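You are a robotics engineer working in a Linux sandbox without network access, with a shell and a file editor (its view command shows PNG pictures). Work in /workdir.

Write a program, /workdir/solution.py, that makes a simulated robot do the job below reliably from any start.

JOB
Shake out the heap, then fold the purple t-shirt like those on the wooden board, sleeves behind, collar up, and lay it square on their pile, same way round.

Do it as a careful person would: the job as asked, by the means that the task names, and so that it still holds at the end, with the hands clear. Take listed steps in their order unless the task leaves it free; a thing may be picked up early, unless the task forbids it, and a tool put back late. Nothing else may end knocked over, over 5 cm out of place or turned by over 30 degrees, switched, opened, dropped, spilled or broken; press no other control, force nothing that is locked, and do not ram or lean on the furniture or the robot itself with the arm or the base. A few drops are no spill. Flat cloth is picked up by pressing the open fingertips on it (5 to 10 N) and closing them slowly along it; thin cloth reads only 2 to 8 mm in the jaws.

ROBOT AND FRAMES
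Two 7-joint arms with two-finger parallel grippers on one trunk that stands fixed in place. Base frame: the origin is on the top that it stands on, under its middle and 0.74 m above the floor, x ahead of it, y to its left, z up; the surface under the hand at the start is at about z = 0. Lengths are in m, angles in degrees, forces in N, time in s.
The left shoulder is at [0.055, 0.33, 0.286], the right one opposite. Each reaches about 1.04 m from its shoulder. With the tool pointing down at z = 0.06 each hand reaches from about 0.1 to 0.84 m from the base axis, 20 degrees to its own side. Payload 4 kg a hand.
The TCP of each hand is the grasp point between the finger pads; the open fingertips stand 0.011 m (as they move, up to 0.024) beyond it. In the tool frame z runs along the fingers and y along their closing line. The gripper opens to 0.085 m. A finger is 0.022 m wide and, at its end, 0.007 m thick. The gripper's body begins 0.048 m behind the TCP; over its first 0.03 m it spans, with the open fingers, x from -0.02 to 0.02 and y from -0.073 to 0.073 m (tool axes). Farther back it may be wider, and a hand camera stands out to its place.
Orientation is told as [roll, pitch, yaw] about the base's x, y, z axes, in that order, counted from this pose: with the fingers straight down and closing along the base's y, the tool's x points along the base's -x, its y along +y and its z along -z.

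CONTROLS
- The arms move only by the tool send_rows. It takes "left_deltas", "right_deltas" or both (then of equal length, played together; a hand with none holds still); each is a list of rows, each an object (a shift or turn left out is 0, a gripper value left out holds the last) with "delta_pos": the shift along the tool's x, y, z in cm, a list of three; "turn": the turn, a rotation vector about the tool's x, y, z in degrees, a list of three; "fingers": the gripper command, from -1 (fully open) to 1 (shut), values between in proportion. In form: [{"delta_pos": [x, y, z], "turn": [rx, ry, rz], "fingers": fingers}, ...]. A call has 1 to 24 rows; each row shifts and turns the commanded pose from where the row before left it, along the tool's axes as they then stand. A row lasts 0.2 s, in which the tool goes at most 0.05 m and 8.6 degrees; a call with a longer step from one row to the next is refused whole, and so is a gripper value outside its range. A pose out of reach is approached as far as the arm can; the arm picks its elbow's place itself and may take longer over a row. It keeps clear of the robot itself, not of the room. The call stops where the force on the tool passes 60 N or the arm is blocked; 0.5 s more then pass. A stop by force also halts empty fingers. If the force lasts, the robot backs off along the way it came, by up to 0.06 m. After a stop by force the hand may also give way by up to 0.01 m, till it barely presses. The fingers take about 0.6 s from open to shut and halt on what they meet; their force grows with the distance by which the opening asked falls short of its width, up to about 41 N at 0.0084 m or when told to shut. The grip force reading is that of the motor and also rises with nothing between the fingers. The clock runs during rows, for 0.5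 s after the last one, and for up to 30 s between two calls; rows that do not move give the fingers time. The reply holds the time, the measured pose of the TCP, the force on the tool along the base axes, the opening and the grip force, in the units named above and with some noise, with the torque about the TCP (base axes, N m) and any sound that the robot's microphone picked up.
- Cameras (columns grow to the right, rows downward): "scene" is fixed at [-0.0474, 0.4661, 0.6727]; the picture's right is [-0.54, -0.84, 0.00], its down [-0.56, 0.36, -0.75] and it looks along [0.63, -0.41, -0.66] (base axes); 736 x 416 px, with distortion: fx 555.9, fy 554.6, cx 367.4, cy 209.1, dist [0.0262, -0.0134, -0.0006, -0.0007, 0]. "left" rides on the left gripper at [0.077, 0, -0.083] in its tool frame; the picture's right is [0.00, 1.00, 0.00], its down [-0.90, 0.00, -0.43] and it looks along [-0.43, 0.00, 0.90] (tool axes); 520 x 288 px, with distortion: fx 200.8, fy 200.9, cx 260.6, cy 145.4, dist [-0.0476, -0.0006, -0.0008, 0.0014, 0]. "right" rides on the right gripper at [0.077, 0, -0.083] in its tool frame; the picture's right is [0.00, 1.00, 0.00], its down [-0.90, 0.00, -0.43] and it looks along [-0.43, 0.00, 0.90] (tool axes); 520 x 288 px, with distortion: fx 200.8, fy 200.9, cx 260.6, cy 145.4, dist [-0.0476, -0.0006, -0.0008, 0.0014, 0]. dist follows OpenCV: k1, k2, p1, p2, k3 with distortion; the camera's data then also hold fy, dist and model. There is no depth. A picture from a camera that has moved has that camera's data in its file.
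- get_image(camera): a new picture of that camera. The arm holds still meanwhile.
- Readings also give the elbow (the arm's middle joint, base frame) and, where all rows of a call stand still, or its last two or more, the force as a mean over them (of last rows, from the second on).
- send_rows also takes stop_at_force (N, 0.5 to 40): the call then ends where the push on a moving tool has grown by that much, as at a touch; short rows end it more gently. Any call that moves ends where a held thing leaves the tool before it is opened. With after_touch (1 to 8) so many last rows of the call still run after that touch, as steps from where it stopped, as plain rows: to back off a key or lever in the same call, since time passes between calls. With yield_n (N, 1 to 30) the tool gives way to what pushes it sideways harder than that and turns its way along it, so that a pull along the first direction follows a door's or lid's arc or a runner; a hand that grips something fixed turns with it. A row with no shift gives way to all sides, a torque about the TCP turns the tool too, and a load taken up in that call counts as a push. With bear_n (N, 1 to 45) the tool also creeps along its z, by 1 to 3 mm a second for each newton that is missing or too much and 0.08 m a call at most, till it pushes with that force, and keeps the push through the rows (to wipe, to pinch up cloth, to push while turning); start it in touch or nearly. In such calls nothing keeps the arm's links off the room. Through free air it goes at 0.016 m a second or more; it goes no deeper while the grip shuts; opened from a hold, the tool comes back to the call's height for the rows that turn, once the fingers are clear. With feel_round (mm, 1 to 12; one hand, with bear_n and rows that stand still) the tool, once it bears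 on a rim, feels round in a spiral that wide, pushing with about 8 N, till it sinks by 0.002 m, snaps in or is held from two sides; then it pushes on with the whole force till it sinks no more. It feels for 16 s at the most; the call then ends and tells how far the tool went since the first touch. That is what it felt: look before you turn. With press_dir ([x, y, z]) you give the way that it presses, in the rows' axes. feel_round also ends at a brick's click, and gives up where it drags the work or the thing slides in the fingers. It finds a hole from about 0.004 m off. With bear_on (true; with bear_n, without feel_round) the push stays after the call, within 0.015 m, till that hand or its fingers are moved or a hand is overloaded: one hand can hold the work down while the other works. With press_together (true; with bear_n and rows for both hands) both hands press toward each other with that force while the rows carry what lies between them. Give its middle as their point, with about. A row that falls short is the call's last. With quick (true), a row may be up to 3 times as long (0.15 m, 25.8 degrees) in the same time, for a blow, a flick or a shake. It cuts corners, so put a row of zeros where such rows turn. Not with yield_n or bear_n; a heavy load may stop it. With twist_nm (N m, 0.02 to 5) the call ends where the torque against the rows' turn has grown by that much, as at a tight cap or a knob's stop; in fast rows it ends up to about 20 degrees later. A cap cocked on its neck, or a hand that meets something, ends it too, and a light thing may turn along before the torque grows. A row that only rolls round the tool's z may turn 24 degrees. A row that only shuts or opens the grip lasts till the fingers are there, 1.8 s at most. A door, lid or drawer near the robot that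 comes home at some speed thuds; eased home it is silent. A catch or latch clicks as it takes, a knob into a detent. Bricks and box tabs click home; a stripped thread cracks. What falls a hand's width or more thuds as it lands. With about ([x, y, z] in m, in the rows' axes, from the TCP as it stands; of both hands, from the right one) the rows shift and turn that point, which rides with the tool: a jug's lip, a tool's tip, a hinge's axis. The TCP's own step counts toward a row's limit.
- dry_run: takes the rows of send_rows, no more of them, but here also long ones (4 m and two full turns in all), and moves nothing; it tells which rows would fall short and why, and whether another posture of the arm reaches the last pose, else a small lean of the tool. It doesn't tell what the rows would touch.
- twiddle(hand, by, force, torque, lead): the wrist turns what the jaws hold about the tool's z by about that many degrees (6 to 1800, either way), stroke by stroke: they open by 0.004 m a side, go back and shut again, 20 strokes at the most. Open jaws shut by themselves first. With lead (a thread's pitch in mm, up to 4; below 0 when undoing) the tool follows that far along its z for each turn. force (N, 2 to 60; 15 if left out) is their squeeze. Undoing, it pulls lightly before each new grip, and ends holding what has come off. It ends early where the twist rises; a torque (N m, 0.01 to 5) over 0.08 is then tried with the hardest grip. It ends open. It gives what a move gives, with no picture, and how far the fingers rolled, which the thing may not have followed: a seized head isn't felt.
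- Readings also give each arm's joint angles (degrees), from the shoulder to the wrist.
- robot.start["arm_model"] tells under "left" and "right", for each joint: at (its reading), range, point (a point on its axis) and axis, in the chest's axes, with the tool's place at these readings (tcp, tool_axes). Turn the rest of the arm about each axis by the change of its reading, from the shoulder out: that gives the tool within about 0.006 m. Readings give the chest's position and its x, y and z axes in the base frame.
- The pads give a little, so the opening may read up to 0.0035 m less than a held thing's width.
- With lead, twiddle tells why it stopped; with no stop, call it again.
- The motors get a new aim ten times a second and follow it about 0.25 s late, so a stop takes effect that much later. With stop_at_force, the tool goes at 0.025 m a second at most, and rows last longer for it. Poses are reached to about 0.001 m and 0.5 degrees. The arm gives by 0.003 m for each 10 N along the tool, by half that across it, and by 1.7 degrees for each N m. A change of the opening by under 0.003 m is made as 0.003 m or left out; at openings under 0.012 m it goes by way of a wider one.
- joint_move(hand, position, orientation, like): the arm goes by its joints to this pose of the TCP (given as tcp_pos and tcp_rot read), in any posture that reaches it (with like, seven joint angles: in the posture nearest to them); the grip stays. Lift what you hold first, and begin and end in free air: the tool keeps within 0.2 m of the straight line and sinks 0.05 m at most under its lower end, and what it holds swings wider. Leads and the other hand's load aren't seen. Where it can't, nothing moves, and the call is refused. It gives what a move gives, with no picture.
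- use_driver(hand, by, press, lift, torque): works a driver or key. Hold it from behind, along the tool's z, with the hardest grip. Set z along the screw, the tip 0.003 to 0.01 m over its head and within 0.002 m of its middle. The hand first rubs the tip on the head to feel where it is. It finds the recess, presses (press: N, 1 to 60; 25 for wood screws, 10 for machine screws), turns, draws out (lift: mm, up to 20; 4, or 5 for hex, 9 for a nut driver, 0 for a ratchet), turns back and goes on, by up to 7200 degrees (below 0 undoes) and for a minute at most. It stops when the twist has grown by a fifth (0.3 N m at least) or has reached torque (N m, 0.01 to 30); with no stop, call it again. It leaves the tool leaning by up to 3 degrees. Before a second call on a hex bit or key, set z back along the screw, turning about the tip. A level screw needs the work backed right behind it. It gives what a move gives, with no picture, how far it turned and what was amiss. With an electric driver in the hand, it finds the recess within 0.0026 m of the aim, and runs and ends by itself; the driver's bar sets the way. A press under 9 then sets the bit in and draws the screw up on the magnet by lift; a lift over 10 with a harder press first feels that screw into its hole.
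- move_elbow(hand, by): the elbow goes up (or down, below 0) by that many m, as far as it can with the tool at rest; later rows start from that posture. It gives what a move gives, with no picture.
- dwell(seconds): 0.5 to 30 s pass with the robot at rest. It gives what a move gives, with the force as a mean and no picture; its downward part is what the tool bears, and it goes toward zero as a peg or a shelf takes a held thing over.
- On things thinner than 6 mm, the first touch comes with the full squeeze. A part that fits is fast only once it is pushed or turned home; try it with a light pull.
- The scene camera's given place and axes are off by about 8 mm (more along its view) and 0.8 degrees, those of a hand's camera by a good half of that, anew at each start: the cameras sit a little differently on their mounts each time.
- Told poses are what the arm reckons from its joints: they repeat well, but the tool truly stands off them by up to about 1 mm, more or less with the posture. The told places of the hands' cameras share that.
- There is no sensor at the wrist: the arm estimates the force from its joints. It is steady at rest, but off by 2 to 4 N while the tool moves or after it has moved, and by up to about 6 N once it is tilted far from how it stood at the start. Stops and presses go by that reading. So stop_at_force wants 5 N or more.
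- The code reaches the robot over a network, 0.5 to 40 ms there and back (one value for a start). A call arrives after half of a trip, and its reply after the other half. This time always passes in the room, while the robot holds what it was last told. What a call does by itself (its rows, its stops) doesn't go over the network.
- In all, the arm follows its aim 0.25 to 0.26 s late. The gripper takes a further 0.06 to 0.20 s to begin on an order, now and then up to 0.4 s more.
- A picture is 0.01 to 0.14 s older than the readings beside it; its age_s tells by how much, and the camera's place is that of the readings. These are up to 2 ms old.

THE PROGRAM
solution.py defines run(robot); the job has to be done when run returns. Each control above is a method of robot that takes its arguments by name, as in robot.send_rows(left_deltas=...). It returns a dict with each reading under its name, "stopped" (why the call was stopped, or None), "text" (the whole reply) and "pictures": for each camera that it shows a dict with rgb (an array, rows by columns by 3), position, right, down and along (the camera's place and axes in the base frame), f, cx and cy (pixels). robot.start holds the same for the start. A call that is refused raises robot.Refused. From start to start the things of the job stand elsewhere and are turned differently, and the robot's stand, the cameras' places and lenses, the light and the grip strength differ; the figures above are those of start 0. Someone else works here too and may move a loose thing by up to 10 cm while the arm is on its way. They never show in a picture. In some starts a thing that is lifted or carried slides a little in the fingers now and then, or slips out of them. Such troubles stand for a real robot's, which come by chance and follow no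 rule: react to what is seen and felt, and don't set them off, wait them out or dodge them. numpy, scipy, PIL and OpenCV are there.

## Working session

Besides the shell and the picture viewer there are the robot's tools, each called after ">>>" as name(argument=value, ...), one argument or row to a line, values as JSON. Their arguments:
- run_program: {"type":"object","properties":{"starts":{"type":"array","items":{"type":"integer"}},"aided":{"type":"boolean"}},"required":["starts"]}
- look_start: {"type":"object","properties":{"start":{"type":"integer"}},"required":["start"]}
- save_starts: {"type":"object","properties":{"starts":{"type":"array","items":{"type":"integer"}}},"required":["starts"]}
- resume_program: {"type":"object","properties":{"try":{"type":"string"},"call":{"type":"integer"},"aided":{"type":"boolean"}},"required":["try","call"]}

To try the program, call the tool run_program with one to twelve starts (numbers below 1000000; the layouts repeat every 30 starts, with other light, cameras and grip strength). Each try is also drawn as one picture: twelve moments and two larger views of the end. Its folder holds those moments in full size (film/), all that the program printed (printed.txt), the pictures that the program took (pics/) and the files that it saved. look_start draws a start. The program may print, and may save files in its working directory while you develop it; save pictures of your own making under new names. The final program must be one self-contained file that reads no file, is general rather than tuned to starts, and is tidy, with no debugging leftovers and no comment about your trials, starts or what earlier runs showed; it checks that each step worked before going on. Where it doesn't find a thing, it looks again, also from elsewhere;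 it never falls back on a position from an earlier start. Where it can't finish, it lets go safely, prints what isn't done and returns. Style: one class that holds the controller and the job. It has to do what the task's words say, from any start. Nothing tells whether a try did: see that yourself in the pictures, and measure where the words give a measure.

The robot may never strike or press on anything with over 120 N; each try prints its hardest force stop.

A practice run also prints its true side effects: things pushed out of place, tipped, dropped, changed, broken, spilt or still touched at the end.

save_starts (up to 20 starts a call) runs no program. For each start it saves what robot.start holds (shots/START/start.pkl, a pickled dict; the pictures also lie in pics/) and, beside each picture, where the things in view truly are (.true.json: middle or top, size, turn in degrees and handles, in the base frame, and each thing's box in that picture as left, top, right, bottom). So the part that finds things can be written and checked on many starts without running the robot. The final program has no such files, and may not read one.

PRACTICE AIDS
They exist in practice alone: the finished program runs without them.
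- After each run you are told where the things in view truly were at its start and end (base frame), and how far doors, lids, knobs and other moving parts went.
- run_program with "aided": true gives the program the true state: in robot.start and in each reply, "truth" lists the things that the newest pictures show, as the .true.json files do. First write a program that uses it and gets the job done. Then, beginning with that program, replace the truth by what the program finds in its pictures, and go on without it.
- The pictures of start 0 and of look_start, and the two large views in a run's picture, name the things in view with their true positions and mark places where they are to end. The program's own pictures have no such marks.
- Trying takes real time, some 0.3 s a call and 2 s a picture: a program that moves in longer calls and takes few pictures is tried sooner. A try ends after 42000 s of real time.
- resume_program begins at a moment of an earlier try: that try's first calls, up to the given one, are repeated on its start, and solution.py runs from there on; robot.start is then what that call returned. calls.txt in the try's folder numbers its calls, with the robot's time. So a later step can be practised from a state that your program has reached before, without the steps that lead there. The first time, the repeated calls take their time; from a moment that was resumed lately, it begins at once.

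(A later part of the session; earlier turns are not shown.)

```bash
cd /workdir && cat src/40_job.py
```

```text
    # ---------------------------------------------------------------- handling

    def lane(self, x, z):
        """A place on the line along the left wall on which the shirt is folded."""
        return np.array([x, min(self.walls[1] - 0.285, 0.31), z])

    def behind(self):
        """The middle of the table's free part behind the robot."""
        return np.array([-0.04, self.walls[1] - 0.96, 0])

    @staticmethod
    def holding(p, line, shift=0.02, slack=60.0, lean=0.0, lean_to=45.0):
        """The goal of a hand that holds cloth whose plane has the azimuth line."""
        return Goal(np.array(p, float), down(line, lean, lean_to), shift, slack, slack, slack, p[2])

    def spread(self, ahead, span, z, shift=0.012):
        """The goals of both hands as they hold the shirt across the corner, as wide as there is room."""
        far, middle = (at(self.walls - 0.08, 0) @ toward(a) for a in (45, 135))
        ahead = min(ahead, far - 0.13)
        lefts = np.clip(np.clip(0.8 * middle, -0.05, 0.04) + np.array([span, -span]) / 2,
                        middle - far + ahead, middle + far - ahead)
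        return {hand: self.holding(ahead * toward(45) + left * toward(135) + z * UP, 135, shift, 45,
                                   np.interp(z, [0.3, 0.7], [0, 50])) for hand, left in zip(HANDS, lefts)}

    def along_lane(self, span, path):
        """The stages that take an edge, held across the lane, through places (x, z, tolerance)."""
        return [{hand: self.holding(self.lane(x, z) + side * span / 2 * Y, 90, shift, 30 + 30 * z, 70 * z, 0)
                 for hand, side in zip(HANDS, (1, -1))} for x, z, shift in path]

    def stand_by(self, hand):
        """Take an empty hand to where it waits: the left one beside the mast, the right one in the corner."""
        place, side = {"left": ((-0.35, 0, 0.45), 0), "right": ((0.33, 0.08, 0.4), 90)}[hand]
        self.go({hand: Goal(np.array(place), down(side), 0.04, 45, 25, 25, 0.0, True)}, flips=("left",))

    def look(self, views, **options):
        """The shape in the pictures of hands, each taken from a place with the picture's top toward
        an azimuth, and so that the fingers leave free what lies below."""
        goals = {hand: self.keep(hand) for hand in self.holders}
        for hand, (place, top) in views.items():
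            pose = looking(place, place - UP - 0.15 * toward(top), toward(top))
            goals[hand] = Goal(*pose, 0.025, 20, 10, 7, 0.0, True)
        self.go(goals, openings=dict.fromkeys(views, FULL_OPENING))
        return self.shape([self.picture(hand) for hand in views], **options)

    def survey(self, views=WHOLE_VIEW, z=0.003):
        """The shirt in the corner, as seen from above."""
        shape = self.look(views, z=z)
        if shape is None:
            raise Setback("the shirt is not on the table in the corner")
        return shape

    def take(self, spots, then, shape=None, opening=0.05, spin=10.0):
        """Pinch the cloth at spots (for each hand a place and the azimuth of the pinched ridge), with
        the route planned on through the stages that follow. Spots on a shape get a second, close
        look; the height of those above the table is felt."""
        waiting = {hand: self.keep(hand) for hand in self.holders}
        stages = [{**waiting, **{hand: Goal(p + rise * UP, down(ridge), 0.001, spin, 1, 15 + spin, 0.0, free)
                                 for hand, (p, ridge) in spots.items()}}
                  for rise, free in ((0.09, True), (0.03, False), (0.0, False))]
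        self.plan(stages + then, tuple(spots))
        places = {hand: p for hand, (p, _) in spots.items()}
        if shape:
            self.play(1, openings=dict.fromkeys(spots, FULL_OPENING))
            places = {hand: self.seen_close(hand, p, shape) for hand, p in places.items()}
        self.play(1 if shape else 2, openings=dict.fromkeys(spots, opening))
        self.skip()
        self.pinch({hand: (self.feel(hand, opening) if p[2] > 0.001 else p) - self.deeper * UP
                    for hand, p in places.items()}, opening)
        if not all(self.holds(hand, 2 * THINNEST) for hand in spots):
            self.deeper = min(self.deeper + 0.0015, 0.004)
            self.draw_back(spots)
            raise Miss("a pinch caught no cloth")
        self.holders, self.deeper = self.holders | set(spots), 0.0

    @staticmethod
    def insist(step, *arguments):
        """Do a step; where it misses, it looks and tries again."""
        for _ in range(2):
            try:
                return step(*arguments)
            except Miss as miss:
                print("Trying again:", miss)
        return step(*arguments)

    @staticmethod
    def by_side(spots):
        """Two spots dealt out to the hands."""
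        return dict(zip(HANDS, sorted(spots, key=lambda spot: spot[0] @ toward(-60))))

    # ---------------------------------------------------------------- shaking out

    def fetch(self, shape):
        """Take the shirt with the left hand from behind the mast into the corner."""
        if shape is None:
            raise Setback("the shirt is nowhere in sight")
        tip, way = self.find_tip(shape, toward(135))
        spot = tip - 0.045 * way
        self.stand_by("left")
        self.take({"left": (spot, 0)}, [{"left": self.holding(p, 0, 0.03, 90, lean, 270)} for p, lean in (
            (spot + 0.25 * UP, 30), ((-0.26, min(spot[1], -0.2), 0.7), 80), ((-0.26, -0.03, 0.72), 80))], spin=30)
        self.play(speed=0.2, ease=0.4)
        self.put_down()

    def find_shirt(self):
        """The shirt in the corner as the right hand sees it; if it lies elsewhere, it is fetched first."""
        shape = self.look(WHOLE_VIEW)
        if shape is None or shape.cells.mean(0) @ toward(45) < 0.06:
            self.fetch(self.look_behind(self.behind(), z=PILE_TOP + 0.02) or shape)
            shape = self.survey()
        middle = np.clip(shape.cells.mean(0)[:2], 0.04, self.walls - 0.15)
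        return self.survey({"right": (at(middle, 0.55), 80)})

    def hang_by_tip(self):
        """Lift the shirt by a tip, shake it, and draw it so that its lowest end trails on the table."""
        lift = [self.holding((0.2, 0.26, 0.4), 105, 0.05, 90),
                self.holding((0.15, 0.26, 0.855), 105, 0.012, 60, 80, 105),
                self.holding((0.13, 0.34, 0.885), 105, 0.012, 60, 80, 105)]
        drag = [self.holding(p, 105, 0.015, 60, lean, 100) for p, lean in (
            ((0.05, 0.33, 0.81), 75), ((0.2, 0.28, 0.73), 65), ((0.33, 0.21, 0.65), 60),
            ((0.41, 0.16, 0.58), 55))]
        stages = [{"right": goal} for goal in lift + drag]
        if self.holders:
            self.plan(stages)
        else:
            shape = self.find_shirt()
            tip, way = self.find_tip(shape, self.sleeve_side)
            stages[0]["right"] = lift[0]._replace(R=down(azimuth(way)))
            self.take({"right": (at(tip - 0.015 * way, 0), azimuth(way))}, stages, shape, 0.06)
        self.play(2)
        self.shake(3)
        self.play(speed=0.22, ease=0.4)

    def change_ends(self):
        """Lay the shirt down so that the next round begins at the end opposite a tip."""
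        self.insist(self.hang_by_tip)
        self.insist(self.plan, [{"right": self.holding((0.42, 0.1, 0.15), 105, 0.03)}])
        self.play(speed=0.22)
        self.draw_back(["right"])
        self.sleeve_side = toward(145)

    def spread_by_end(self, way, height, lay):
        """Take the trailing end with the left hand, shake the shirt out between both hands and lay it."""
        shape = self.survey(END_VIEW)
        tip, way = self.find_tip(shape, way)
        if np.linalg.norm(tip - self.aim["right"][0]) < 0.44:
            raise Miss("no far end of the shirt trails on the table")
        lift = [self.spread(0.26, 0.54, 0.4, 0.04), self.spread(0.25, 0.59, height + 0.015),
                self.spread(0.175, 0.59, height - 0.015)]
        self.take({"left": (at(tip - 0.014 * way, 0), azimuth(way))}, lift + lay, shape, spin=20)
        self.play(2)
        self.shake(2)
        self.play(speed=0.22, ease=0.4)
        self.let_go(["left"])

    def shake_out(self):
        """From a heap to the shirt laid down by both sleeves, its hem in the open.

        Hung by a sleeve, the far corner of the hem is lowest; hung by these two, the other sleeve.
        """
        side = min(self.walls[1] - 0.08, 0.5)
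        by_corner = [self.spread(0.15, 0.6, 0.58)] + [
            {"left": self.holding((x, side, z), line, 0.02, 60, 30, line - 90),
             "right": self.holding((right_x, side - span, right_z), line, 0.03, 60, 30, line - 90)}
            for x, z, right_x, span, right_z, line in ((0.08, 0.5, 0.38, 0.42, 0.52, 125),
                                                       (0.25, 0.37, 0.41, 0.45, 0.44, 110),
                                                       (self.walls[0] - 0.12, 0.16, 0.42, 0.42, 0.36, 95))]
        room = np.clip(0.7 * (self.walls.sum() - 0.98), 0, 0.05)
        by_sleeves = [self.spread(ahead + room, span, z) for ahead, span, z in (
            (0.19, 0.58, 0.55), (0.28, 0.58, 0.44), (0.37, 0.55, 0.33), (0.46, 0.45, 0.21), (0.52, 0.4, 0.1))]
        self.insist(self.hang_by_tip)
        self.insist(self.spread_by_end, toward(155), 0.64, by_corner)
        self.insist(self.spread_by_end, toward(190), 0.66, by_sleeves)
        if not self.find_hem(self.survey(HEM_VIEW)):
            self.change_ends()
            raise Setback("the hem does not lie open")
        self.let_go(["right"])
        self.sleeve_side = toward(-20)

    # ---------------------------------------------------------------- folding

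    def lay_by_hem(self):
        """Hang the shirt by its hem and lay it face up, its ends tucked so that it fits on the table."""
        shape, wall = self.survey(HEM_VIEW), self.walls[0]
        corners = self.find_hem(shape)
        if corners is None:
            raise Miss("the hem does not lie open")
        spots = self.by_side([(at(p - 0.02 * way, 0), azimuth(way) + 90) for p, way in corners])
        span = np.clip(np.linalg.norm(spots["left"][0] - spots["right"][0]), 0.425, 0.44)
        lay = self.along_lane(span, [
            (0.23, 0.745, 0.015), (0.16, 0.715, 0.015), (wall - 0.2, 0.7, 0.015), (wall - 0.12, 0.635, 0.01),
            (wall - 0.04, 0.55, 0.005), (wall - 0.04, 0.505, 0.003), (wall - 0.12, 0.465, 0.003),
            (wall - 0.27, 0.33, 0.003), (0.1, 0.685 - wall, 0.012), (0.11, 0.075, 0.014)])
        self.take(spots, [self.spread(0.26, 0.9 * span, 0.4, 0.04)] + lay, shape, spin=30)
        self.sleeve_side = None
        self.play(2)
        self.shake(2)
        self.play(4, speed=0.17, ease=0.4)
        self.play(speed=0.2, ease=0.4)
        self.draw_back(HANDS)

    def fold_in_half(self):
        """Lift the shirt along a line below its print, so that the lower part hangs behind, and lay it."""
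        wall = self.walls[0]
        shape = self.survey({"left": (self.lane(wall - 0.2, 0.38), 0)}, 0.004)
        chest = self.find_print(shape, X)
        if chest is None:
            # Opposite this corner of the hem is the sleeve by which the shirt comes out face up.
            self.sleeve_side = toward(235)
            self.change_ends()
            raise Setback("the shirt's front is not on top")
        up = unit(X + 3 * chest[1])
        middle = chest[0] - (FOLDED_LENGTH - PRINT_DEPTH - 0.006) * up
        ends = [self.edge(shape, middle, way) - 0.028 * way for way in (left_of(up), -left_of(up))]
        span, end = np.linalg.norm(ends[0] - ends[1]), max(wall - 0.43, 0.085)
        if not 0.34 < span < 0.47:
            raise Setback("the shirt does not lie flat")
        self.take(self.by_side([(p, azimuth(up) + 90) for p in ends]), self.along_lane(span + 0.004, [
            (wall - 0.23, 0.2, 0.01), (wall - 0.24, 0.43, 0.008), (wall - 0.19, 0.45, 0.008),
            (wall - 0.04, 0.41, 0.005), (wall - 0.04, 0.35, 0.003), (wall - 0.075, 0.315, 0.003),
            (wall - 0.085, 0.265, 0.003), (end + 0.06, 0.06, 0.003), (end, 0.02, 0.003)]), shape, 0.05, 5)
        self.sleeve_side = toward(-60)
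        self.play(2)
        self.shake(2)
        self.play(speed=0.17, ease=0.4)
        self.draw_back(HANDS, -0.015 * X)

    def look_behind(self, middle, **options):
        """A shape on the pile's side of the table, as the right hand sees it from above a place."""
        return self.look({"right": (at(middle + 0.02 * toward(50), 0.56), 230)}, area=PILE_SIDE, **options)

    def find_pile(self):
        """The top shirt of the pile, looked at till all of its outline is in sight."""
        middle = self.behind()
        for step in (-0.1 * Y, 0.15 * X, -0.2 * X, 0.2 * Y):
            shape = self.look_behind(middle, colour=pink, z=PILE_TOP - 0.012)
            if shape is None:
                middle = middle + step
                continue
            pile = self.measure_packet(shape)
            if shape.plain.mean() > 0.95 and pile.width > 0.25 and pile.length > 0.32:
                return pile
            middle = pile.middle + 0.3 * step
        raise Setback("the pile is not in plain sight")

    def judge(self, faults, complaint):
        """Give up this round if a fault is over its limit, which is 1 at first and grows each time."""
        if np.abs(faults).max() > 1 + 0.12 * self.complaints.count(complaint) ** 2:
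            self.complaints.append(complaint)
            raise Setback(complaint)

    def measure_half(self, shape):
        """The packet that the half-folded shirt will give, if that will be neat."""
        chest = self.find_print(shape, X)
        if chest is None:
            raise Setback("the shirt's front is not on top")
        a, b = (self.edge(shape, chest[0] + side * FOLDED_WIDTH / 2 * Y, -X) for side in (1, -1))
        inward = -left_of(unit(a - b))
        up, end = unit(inward + chest[1]), (a + b) / 2
        length = ((shape.line - end) @ up).max()
        left, right = (np.linalg.norm(self.edge(shape, end + 0.04 * up, side * left_of(up)) - end - 0.04 * up)
                       for side in (1, -1))
        self.judge([(length - FOLDED_LENGTH) / 0.014, (azimuth(chest[1]) - azimuth(inward)) / 4,
                    (left - right) / 0.04, (left + right - 0.47) / 0.035], "the half fold is not neat")
        end = chest[0] - ((chest[0] - end) @ up) * up
        return Packet(end + length / 2 * up, up, length, FOLDED_WIDTH)

    @staticmethod
    def ridge(span, middle, line, shift, slack, leans, slope=0.0):
        """The goals of both hands as they hold the shirt by a side's fold line, the right one at the collar."""
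        return {hand: Goal(middle + side * span / 2 * toward(line, slope), down(line, lean, line + 90),
                           shift, slack, slack, slack, min(0.5, middle[2]), False, beyond)
                for hand, side, lean, beyond in zip(HANDS, (-1, 1), leans, (0.025, 0.11))}

    def over_mast(self, span, start, end, up):
        """The stages that lift a ridge at start and take it to above end, where it runs along up.

        The arms stand on both sides of the mast, so the right hand has to pass over its top.
        """
        above, line = end - 0.06 * left_of(up) - 0.03 * up + 0.53 * UP, azimuth(up)
        return [self.ridge(span, *stage) for stage in (
            (start + (0, -0.07, 0.25), 0, 0.01, 25, (0, 0)),
            (start + (0, -0.09, 0.55), 0, 0.03, 60, (-20, 20)),
            ((0.1, 0.14, 0.66), 30, 0.05, 120, (-45, 60)),
            ((-0.1, 0.07, 0.86), 45, 0.04, 120, (-75, 85)),
            ((-0.21, -0.01, 0.96), 53, 0.03, 120, (-95, 95)),
            ((-0.29, -0.09, 0.98), 50, 0.02, 120, (-100, 100)),
            ((-0.36, -0.17, 0.94), 46, 0.02, 120, (-100, 100)),
            ((-0.35, -0.26, 0.85), 42, 0.03, 120, (-95, 95)),
            ((above + (-0.35, -0.28, 0.82)) / 2, 20 + line / 2, 0.05, 120, (-75, 60)),
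            (above, line + 4, 0.035, 80, (-60, 0)))]

    def across_pile(self, span, end, up):
        """The stages that lay a ridge down at end: across the pile and back, which folds the second side under."""
        return [self.ridge(span, end + frame(UP, up) @ offset, azimuth(up) + skew, shift, slack, (-slack, 0), slope)
                for offset, skew, slope, shift, slack in PILE_LAY]

    def fold_onto_pile(self):
        """Lift the shirt along one side's fold line, so that this side hangs behind, and lay it."""
        pile = self.find_pile()
        shape = self.survey({"left": (self.lane(self.walls[0] / 2, 0.53), 0)}, 0.005)
        self.stand_by("right")
        packet = self.measure_half(shape)
        stations = np.array([0.028, SHIRT_LENGTH - packet.length - 0.035]) - packet.length / 2
        ends = packet.middle + (packet.width / 2 - 0.004) * left_of(packet.up) + stations[:, None] * packet.up
        end = pile.middle + (packet.width / 2 - 0.034) * left_of(pile.up) + (stations.mean() + 0.008) * pile.up
        span = np.ptp(stations) - 0.002
        self.take({hand: (p, azimuth(packet.up)) for hand, p in zip(HANDS, ends)},
                  self.over_mast(span, ends.mean(0), end, pile.up) + self.across_pile(span, end, pile.up),
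                  None, 0.075, 5)
        self.play(2, speed=0.18, ease=0.4)
        self.play(8, speed=0.18, spin=40, ease=0.6)
        self.play(1, speed=0.15, ease=0.4)
        self.reading = self.robot.dwell(seconds=1)
        self.play(2, speed=0.15, ease=0.4)
        self.play(speed=0.15, ease=0.4)
        self.draw_back(HANDS, 0.03 * left_of(pile.up))
        self.stand_by("left")
        return pile

    def pat(self, pile):
        """Press the bulging folds at the packet's lower corners flat with the fingertips."""
        with suppress(Setback):
            for i, offset in enumerate(((-0.148, 0.095, 0), (-0.07, -0.1, 0), (-0.148, -0.095, 0))):
                spot = pile.middle + frame(UP, pile.up) @ offset
                self.plan([{"right": Goal(spot + rise * UP, down(215), 0.002, 45, 1.5, 25, 0.0, free)}
                           for rise, free in ((0.1, i == 0), (0.06, False), (0.009, False), (0.09, False))])
                self.play(2, openings={"right": 0.04})
                self.play(1, speed=0.08)
                self.play()

    def inspect(self, pile):
        """Check that the shirt lies on the pile as square and as neat as the one below it."""
        wedge = -0.055 * pile.up
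        shape = self.look_behind(pile.middle, z=PILE_TOP + 0.014 - wedge @ pile.middle, slope=wedge)
        chest = shape and self.find_print(shape, pile.up)
        if not chest:
            raise Setback("the shirt does not lie face up on the pile")
        excess = self.reaches(shape.line, pile) - self.reaches(pile.line, pile)
        edges, sides = excess[:, -1], np.median(excess, 1)
        along, across = ((shape.creases - chest[0]) @ frame(UP, pile.up)).T[:2]
        creased = np.count_nonzero((along < 0.13) | (abs(across) > 0.1)) * CELL ** 2
        off_middle = (chest[0] - pile.middle) @ left_of(pile.up) - (sides[2] - sides[3]) / 2
        self.judge(np.r_[edges / 0.022, (edges[::2] + edges[1::2] - (0.006, 0)) / (0.017, 0.022),
                         np.abs(excess.T - sides).max(0) / (0.019, 0.015, 0.015, 0.015), off_middle / 0.02,
                         np.sqrt(creased) / 0.014, (azimuth(chest[1]) - azimuth(pile.up)) / 6],
                   "the shirt does not lie neatly on the pile")

    def put_down(self):
        """Let go; what a hand still holds is first shaken over the corner and drawn out on the table."""
        held = [hand for hand in HANDS if self.holds(hand)][-1:]
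        self.holders = set(held)
        self.let_go([hand for hand in HANDS if hand not in held])
        goals = [self.holding(p, 105, shift, 90, lean, 100) for p, shift, lean in (
            ((0.14, 0.24, 0.7), 0.015, 60), ((0.11, 0.32, 0.73), 0.015, 60), ((0.05, 0.33, 0.56), 0.015, 40),
            ((0.33, 0.2, 0.42), 0.02, 0), ((0.42, 0.12, 0.14), 0.03, 0))]
        for hand in held:
            self.sleeve_side = toward(160)
            with suppress(Setback):
                self.insist(self.plan, [{hand: goal._replace(free=goal is goals[0])} for goal in goals])
                self.play(1, speed=0.22)
                self.shake(2)
                self.play(speed=0.2, ease=0.4)
            self.draw_back(held)

    def work(self):
        for _ in range(ROUNDS):
            try:
                self.shake_out()
                self.insist(self.lay_by_hem)
                self.insist(self.fold_in_half)
                pile = self.insist(self.fold_onto_pile)
                self.pat(pile)
                self.inspect(pile)
                return print("The shirt lies folded on the pile.")
            except Setback as setback:
                print("Starting over:", setback)
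                self.put_down()
            if self.reading["time_s"] > PATIENCE:
                break
        print("Not done: the shirt does not lie neatly folded on the pile.")
```

```bash
cd /workdir && cp -r src old/src_ctx12a
cat dev/dbg.py dev/gap.py dev/fin.py dev/keep.sh dev/sum.sh; ls runs | tail -14; ls runs/026_start90 keep | head -60
```

```text
# ---- dev harness
FAKE=bool(__import__('os').environ.get('FAKE'))
import time as _time, json as _json, pickle as _pickle
np.set_printoptions(precision=3,suppress=True,linewidth=200)
_ARM={'arm_model': {'left': {'at': [-94.68, -24.51, -62.26, 112.91, -21.89, 79.83, -141.24], 'range': [[-175.0, 175.0], [-126.0, 126.0], [-175.0, 175.0], [2.0, 145.0], [-175.0, 175.0], [-117.0, 117.0], [-175.0, 175.0]], 'point': [[0.06, 0.33, -0.1283], [0.0546, 0.3296, 0.0], [0.0554, 0.2421, 0.1915], [0.0659, 0.1502, 0.3806], [0.2293, 0.2738, 0.3415], [0.3107, 0.339, 0.3228], [0.3108, 0.3389, 0.1553]], 'axis': [[0.0, 0.0, -1.0], [-0.9967, -0.0816, 0.0], [0.0338, -0.4134, 0.9099], [-0.5297, 0.7646, 0.3671], [0.7675, 0.6163, -0.1763], [-0.6261, 0.7798, 0.0002], [0.0001, 0.0003, -1.0]], 'slides': [False, False, False, False, False, False, False], 'tcp': [0.3108, 0.3389, 0.0133], 'tool_axes': [[-1.0, -0.0001, -0.0001], [-0.0001, 1.0, 0.0003], [0.0001, 0.0003, -1.0]]}, 'right': {'at': [51.75, 26.92, 0.88, 74.52, -0.41, 78.53, 129.1], 'range': [[-175.0, 175.0], [-126.0, 126.0], [-175.0, 175.0], [2.0, 145.0], [-175.0, 175.0], [-117.0, 117.0], [-175.0, 175.0]], 'point': [[0.06, -0.33, -0.1283], [0.0642, -0.3333, 0.0], [0.1282, -0.2625, 0.1876], [0.1822, -0.1837, 0.3752], [0.3061, -0.0211, 0.3338], [0.3715, 0.0595, 0.3127], [0.3714, 0.0597, 0.1453]], 'axis': [[0.0, 0.0, 1.0], [-0.7853, 0.6191, 0.0], [-0.2803, -0.3556, -0.8916], [-0.7768, 0.6297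, -0.0069], [-0.6183, -0.7605, 0.1984], [-0.7759, 0.6308, 0.0001], [-0.0002, -0.0004, 1.0]], 'slides': [False, False, False, False, False, False, False], 'tcp': [0.3714, 0.0598, 0.0032], 'tool_axes': [[-1.0, 0.0003, -0.0002], [0.0003, 1.0, 0.0004], [0.0002, 0.0004, -1.0]]}}, 'chest axes': [[1.0, -0.0002, 0.0], [0.0002, 1.0, 0.0], [0.0, 0.0, 1.0]], 'chest position': [0.0, -0.0, 0.286]}
class Rob:
    def __init__(s,r,n0=0):
        s.r=r; s.Refused=r.Refused; s.start=dict(r.start); s.n=n0; s.t0=_time.time(); s.job=None; s.truth=r.start.get('truth'); s.quiet=False
        if 'arm_model' not in s.start or s.start['time_s']>0: s.start.update(_ARM)
    def __getattr__(s,name):
        def f(**kw):
            L=getattr(s.r,name)(**kw); s.n+=1; j=s.job; T=j.to_table if j else np.eye(3)
            if name=='get_image':
                s.truth=L.get('truth') or s.truth; msg=''
                for t in L.get('truth') or []:
                    if 'own_corners' in t: msg=f"own {(np.array(t['own_corners'])@T.T).round(3).tolist()} neck {(T@t['neck']).round(3)} open {t['lies_open']}\nTRUE "+_json.dumps(dict(c=(np.array(t['corners'])@T.T).round(4).tolist(),m=(T@t['centre']).round(4).tolist(),top=t['top_z']))
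                    if 'pink' in t['name']: s.pink=t
                print(f"#{s.n} pic {kw['camera']}",msg); return L
            hs=[h for h in HANDS if h+'_deltas' in kw or kw.get('hand')==h]
            ex=' '.join(l for l in L['text'].split('\n') if 'reach' in l or 'sound' in l or 'heard' in l)
            if not s.quiet or ex or L['stopped']: print(f"#{s.n} t{L['time_s']} rt{_time.time()-s.t0:.0f} {name[:4]}",*[f"{h[0]}{T@L[h+'_tcp_pos']} q{np.round(L[h+'_joint angles']).astype(int).tolist()} Fz{L[h+'_wrist_force'][2]} w{L[h+'_grip_width']}" for h in hs],L['stopped'] or '',ex)
            return L
        return f
class Dev(ShirtFolder):
    def __init__(s,robot,walls=None,n0=0):
        s.fixed=walls; r=Rob(robot,n0); super().__init__(r); r.job=s
    def find_corner(s):
        if s.fixed is not None: return turn(45*UP),np.array(s.fixed)
        T,w=super().find_corner(); print('walls',w,azimuth(T[:,0])); return T,w
    def plan(s,*a,**k):
        t=_time.process_time(); s.tried=[]
        try: return super().plan(*a,**k)
        finally:
            b=min(s.tried,key=lambda r:(max(r[0],r[3]),r[1])); s.flaws=b[2]
            print('  plan flaw %.2f cost %.0f tries %d'%(b[0],b[1],len(s.tried)),f'in {_time.process_time()-t:.1f}s',why(s) if b[0]>.75 else '')
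            if b[3]>.67: print('NOTE twisted %.0f'%(b[3]*150))
    def path_terms(s,Q,t):
        r=super().path_terms(Q,t); s.stash=r[1][0],r[0][0]; return r
    def sim(s,h,q,poses):
        q=q[None]
        for p,R in poses:
            for _ in range(2):
                tip,tool,_,J=s.forward(h,q); e=np.hstack([p-tip,np.radians(turn_of(R@tool.transpose(0,2,1)))])
                q=q+np.degrees(np.linalg.pinv(J[0].T)@e[0])
        return q[0]
    def send(s,rows,*a,**k):
        pred={}
        for h,r in rows.items():
            kn=[s.aim[h]]+list(r); pred[h]=s.sim(h,s.joints(h),[(a_[0]+(b[0]-a_[0])*t,turn(turn_of(b[1]@a_[1].T)*t)@a_[1]) for a_,b in zip(kn,kn[1:]) for t in (.25,.5,.75,1)])
        ok=super().send(rows,*a,**k)
        for h in rows:
            d=s.joints(h)-pred[h]
            if np.abs(d).max()>3: print('  ctrl off',h,d.round())
        return ok
    def refine(s,Q,t,slip=12.):
        r=super().refine(Q,t,slip)
        if slip<12: print('  mended %.2f'%r[2])
        else: s.tried.append((r[2],r[1],s.stash,np.clip(np.abs(r[0][-1,[2,9]]).max()/150,.6,.9)))
        return r
    def true(s):
        t=[t for t in s.robot.truth if 'own_corners' in t][0]
        return np.array(t['own_corners'])@s.to_table.T,s.to_table@t['neck'],s.to_table@t['centre']
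V=lambda *a:np.array(a,float)

import sys as _sys, traceback as _tb, os as _os
def run(robot):
    if not _os.environ.get('FAKE'): _sys.stdout=open('log.txt','w',buffering=1)
    try: exp(robot)
    except Exception as e:
        print(''.join(_tb.format_exception(e)[-4:])); _sys.__stdout__.write('ERR %r\n'%e)
_LAY={0.311:0,0.3567:1,0.2557:2,0.2924:3,0.2492:4,0.3289:5,0.4042:6,0.307:7,0.2041:8,0.2354:9,0.2643:10,0.2322:11,0.3621:12,0.2457:13,0.2537:14,0.2822:15,0.2154:16,0.2437:17,0.3123:18,0.2339:19}
def layout(robot): return _LAY[min(_LAY,key=lambda k:abs(k-robot.start['left_tcp_pos'][0]))]
_PILES={0:(-.323,-.239,-115),1:(-.23,-.138,-120),2:(-.381,-.341,-141),5:(-.264,-.25,-141),6:(-.229,-.127,-124),7:(-.307,-.239,-128),8:(-.381,-.271,-125),9:(-.398,-.305,-144),10:(-.334,-.318,-122),17:(-.392,-.324,-134),3:(-.413,-.376,-136)}
def pile_of(L):
    x,y,a=_PILES[L]; return turn(45*UP)@V(x,y,.047),a+135.
def why(c):
    fl,fa=c.flaws; k=fl[2:].argmax()+2; n=(fa.shape[1]-70)//2
    names=['p']*3+['R']*6+['rwall']*19+['lwall']*19+['post']*19+['table']*18+['self']*10+['lim']*7+['nat']*2+['q6']+['floor']*19+['up']+['sing']*3+['q4']
    names=['L'+x for x in names]+['R'+x for x in names]+['arms']*19+['col']*30+['brush']*20+['span','slope','Ltwy','Ltwz','Rtwy','Rtwz']
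    o=np.argsort(-np.abs(fa[k]))[:4]; return f'knot {k//3}/{len(fl)//3} '+' '.join(f'{names[i]}{i-names.index(names[i])}:{fa[k,i]:.1f}' for i in o)
# gap.py RUN S... : least model gaps (walls, post) at logged postures
import sys,re,os,pickle,types; sys.path.insert(0,'/workdir/dev'); os.environ['FAKE']='1'
from see import *
c=ShirtFolder.__new__(ShirtFolder); c.to_table=T; c.robot=types.SimpleNamespace(start=pickle.load(open('/workdir/shots/0/start.pkl','rb'))); c.arms={h:c.arm_model(h) for h in HANDS}
tr=dict(p=np.zeros((1,3)),R=np.eye(3)[None],p_weight=0,R_weight=0,floor=np.zeros((1,1)),hang=np.zeros((1,1)))
def gaps(h,q,w):
    b=c.arm_terms(h,np.array([q],float),tr)[2]; x,y,z,r=b[0,4:].T
    g={'rwall':w[0]-x-r,'lwall':w[1]-y-r,'post':c.post_gaps(b[:,4:])[0]}
    return {k:(v.min(),int(v.argmin())+4,z[v.argmin()]) for k,v in g.items()}
if __name__=='__main__':
  lim=float(os.environ.get('LIM',.03))
  for s in sys.argv[2:]:
    c.walls=w=np.array(WALLS[int(s)%30]) if int(s)%30 in WALLS else None; step=''
    for l in open(f'runs/{sys.argv[1]}_start{s}/log.txt'):
        if l.startswith('walls') and w is None: c.walls=w=np.array([float(x) for x in re.findall(r'[\d.]+',l)[:2]])
        if l.startswith('STEP'): step=l.split()[1]
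        for m in re.finditer(r' ([lr])\[[^\]]*\] q(\[[^\]]*\])',l):
            h='left' if m[1]=='l' else 'right'; q=eval(m[2])
            for k,(g,i,z) in gaps(h,q,w).items():
                if g<lim or ('(%s hand): the arm was bl'%h in l or h+' hand out of' in l) and g<.06: print('s'+s,step,l.split()[0],h,k,'%.3f ball %d z %.2f'%(g,i,z),q,'STOP' if 'stopped' in l or 'reach' in l else '')
# fin.py RUN S... : final packets (ST=look|pat) in the pile's frame, with the program's own check -> pics/t.png
import sys,os,re; sys.path.insert(0,'/workdir/dev')
from see import *
from insp import shots
np.set_printoptions(precision=1,suppress=True,linewidth=200)
run=sys.argv[1]; ims=[]; res=float(os.environ.get('RES',.0015)); n=int(os.environ.get('C',5))
for s in sys.argv[2:]:
    for pf,f in shots(run,s):
        c=job(f); pile=c.measure_packet(c.shape([pic(pf)],pink,PILE_TOP-.012,PILE_SIDE)); p=pic(f); F=frame(UP,pile.up); got={}
        c.look_behind=lambda m,**k:got.setdefault('sh',c.shape([p],area=PILE_SIDE,**k)); c.judge=lambda fl,t:got.update(f=fl)
        try: c.inspect(pile)
        except Setback as e: print(s,e); got['f']=np.ones(13)*9
        sh=got['sh']; fl=got['f']
        a,b=np.meshgrid(np.arange(.2,-.2,-res),np.arange(.22,-.23,-res))
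        im=np.nan_to_num(sample(p,p['rgb'],pile.middle+a[...,None]*F[:,1]+b[...,None]*F[:,0]+(.014-.055*b)[...,None]*UP)).astype(np.uint8).copy()
        px=lambda q:(int((.2-(q-pile.middle)@F[:,1])/res),int((.22-(q-pile.middle)@F[:,0])/res))
        for q in pile.line[::3]: cv2.circle(im,px(q),0,(255,255,0))
        if sh:
            ex=1e3*(c.reaches(sh.line,pile)-c.reaches(pile.line,pile)); I=lambda v:' '.join('%3d'%round(x) for x in v); md=np.median(ex,1)
            print('s%-3s %.0fx%.0f'%(s,pile.length*1e3,pile.width*1e3),'max TBLR',I(ex[:,-1]),'| med',I(md),'| size',I(ex[::2,-1]+ex[1::2,-1]),'| uneven',I(abs(ex.T-md).max(0)),'| mid,crease,ang',fl[-3:],'worst %.2f@%d'%(abs(fl).max(),abs(fl).argmax()))
            if os.environ.get('CR'):
                for q in sh.creases: cv2.circle(im,px(q),0,(255,0,0))
        cv2.putText(im,'s%s %.2f'%(s,abs(fl).max()),(4,14),0,.5,(255,255,255)); ims.append(im)
ims+=[ims[0]*0]*(-len(ims)%min(n,len(ims)))
Image.fromarray(np.vstack([np.hstack(ims[i:i+n]) for i in range(0,len(ims),n)])).save('/workdir/pics/t.png')
#!/bin/bash
cd /workdir; for d in runs/$1_start*; do k=keep/$(basename $d); mkdir -p $k; [ -d $k/pics ] || cp -al $d/pics $k/; [ -d $d/pics ] || cp -al $k/pics $d/; done
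#!/bin/bash
r=$1; shift; cd /workdir
for s in "$@"; do echo "s$s $(grep -E '^(STEP|Start|Trying|HALF|FINAL|Not|The|Trace)' runs/${r}_start$s/log.txt | sed 's/STEP /|/; s/Trying again:/?/; s/Starting over:/!/; s/; the commanded.*//; s/Not done.*/NOTDONE/; s/The shirt lies.*/DONE/; s/  */ /g' | tr '\n' ' ')"; done
025_start74
025_start76
026_start101
026_start103
026_start106
026_start107
026_start90
026_start91
026_start92
026_start94
026_start95
026_start96
026_start97
026_start98
keep:
023_start33
023_start36
023_start37
023_start38
023_start39
023_start41
023_start42
023_start43
023_start45
023_start47
023_start48
023_start49
025_start60
025_start61
025_start62
025_start63
025_start64
025_start65
025_start66
025_start68
025_start69
025_start70
025_start74
025_start76
026_start101
026_start103
026_start106
026_start107
026_start90
026_start91
026_start92
026_start94
026_start95
026_start96
026_start97
026_start98

runs/026_start90:
calls.txt
film
film.png
log.txt
pics
printed.txt
solution.py
```

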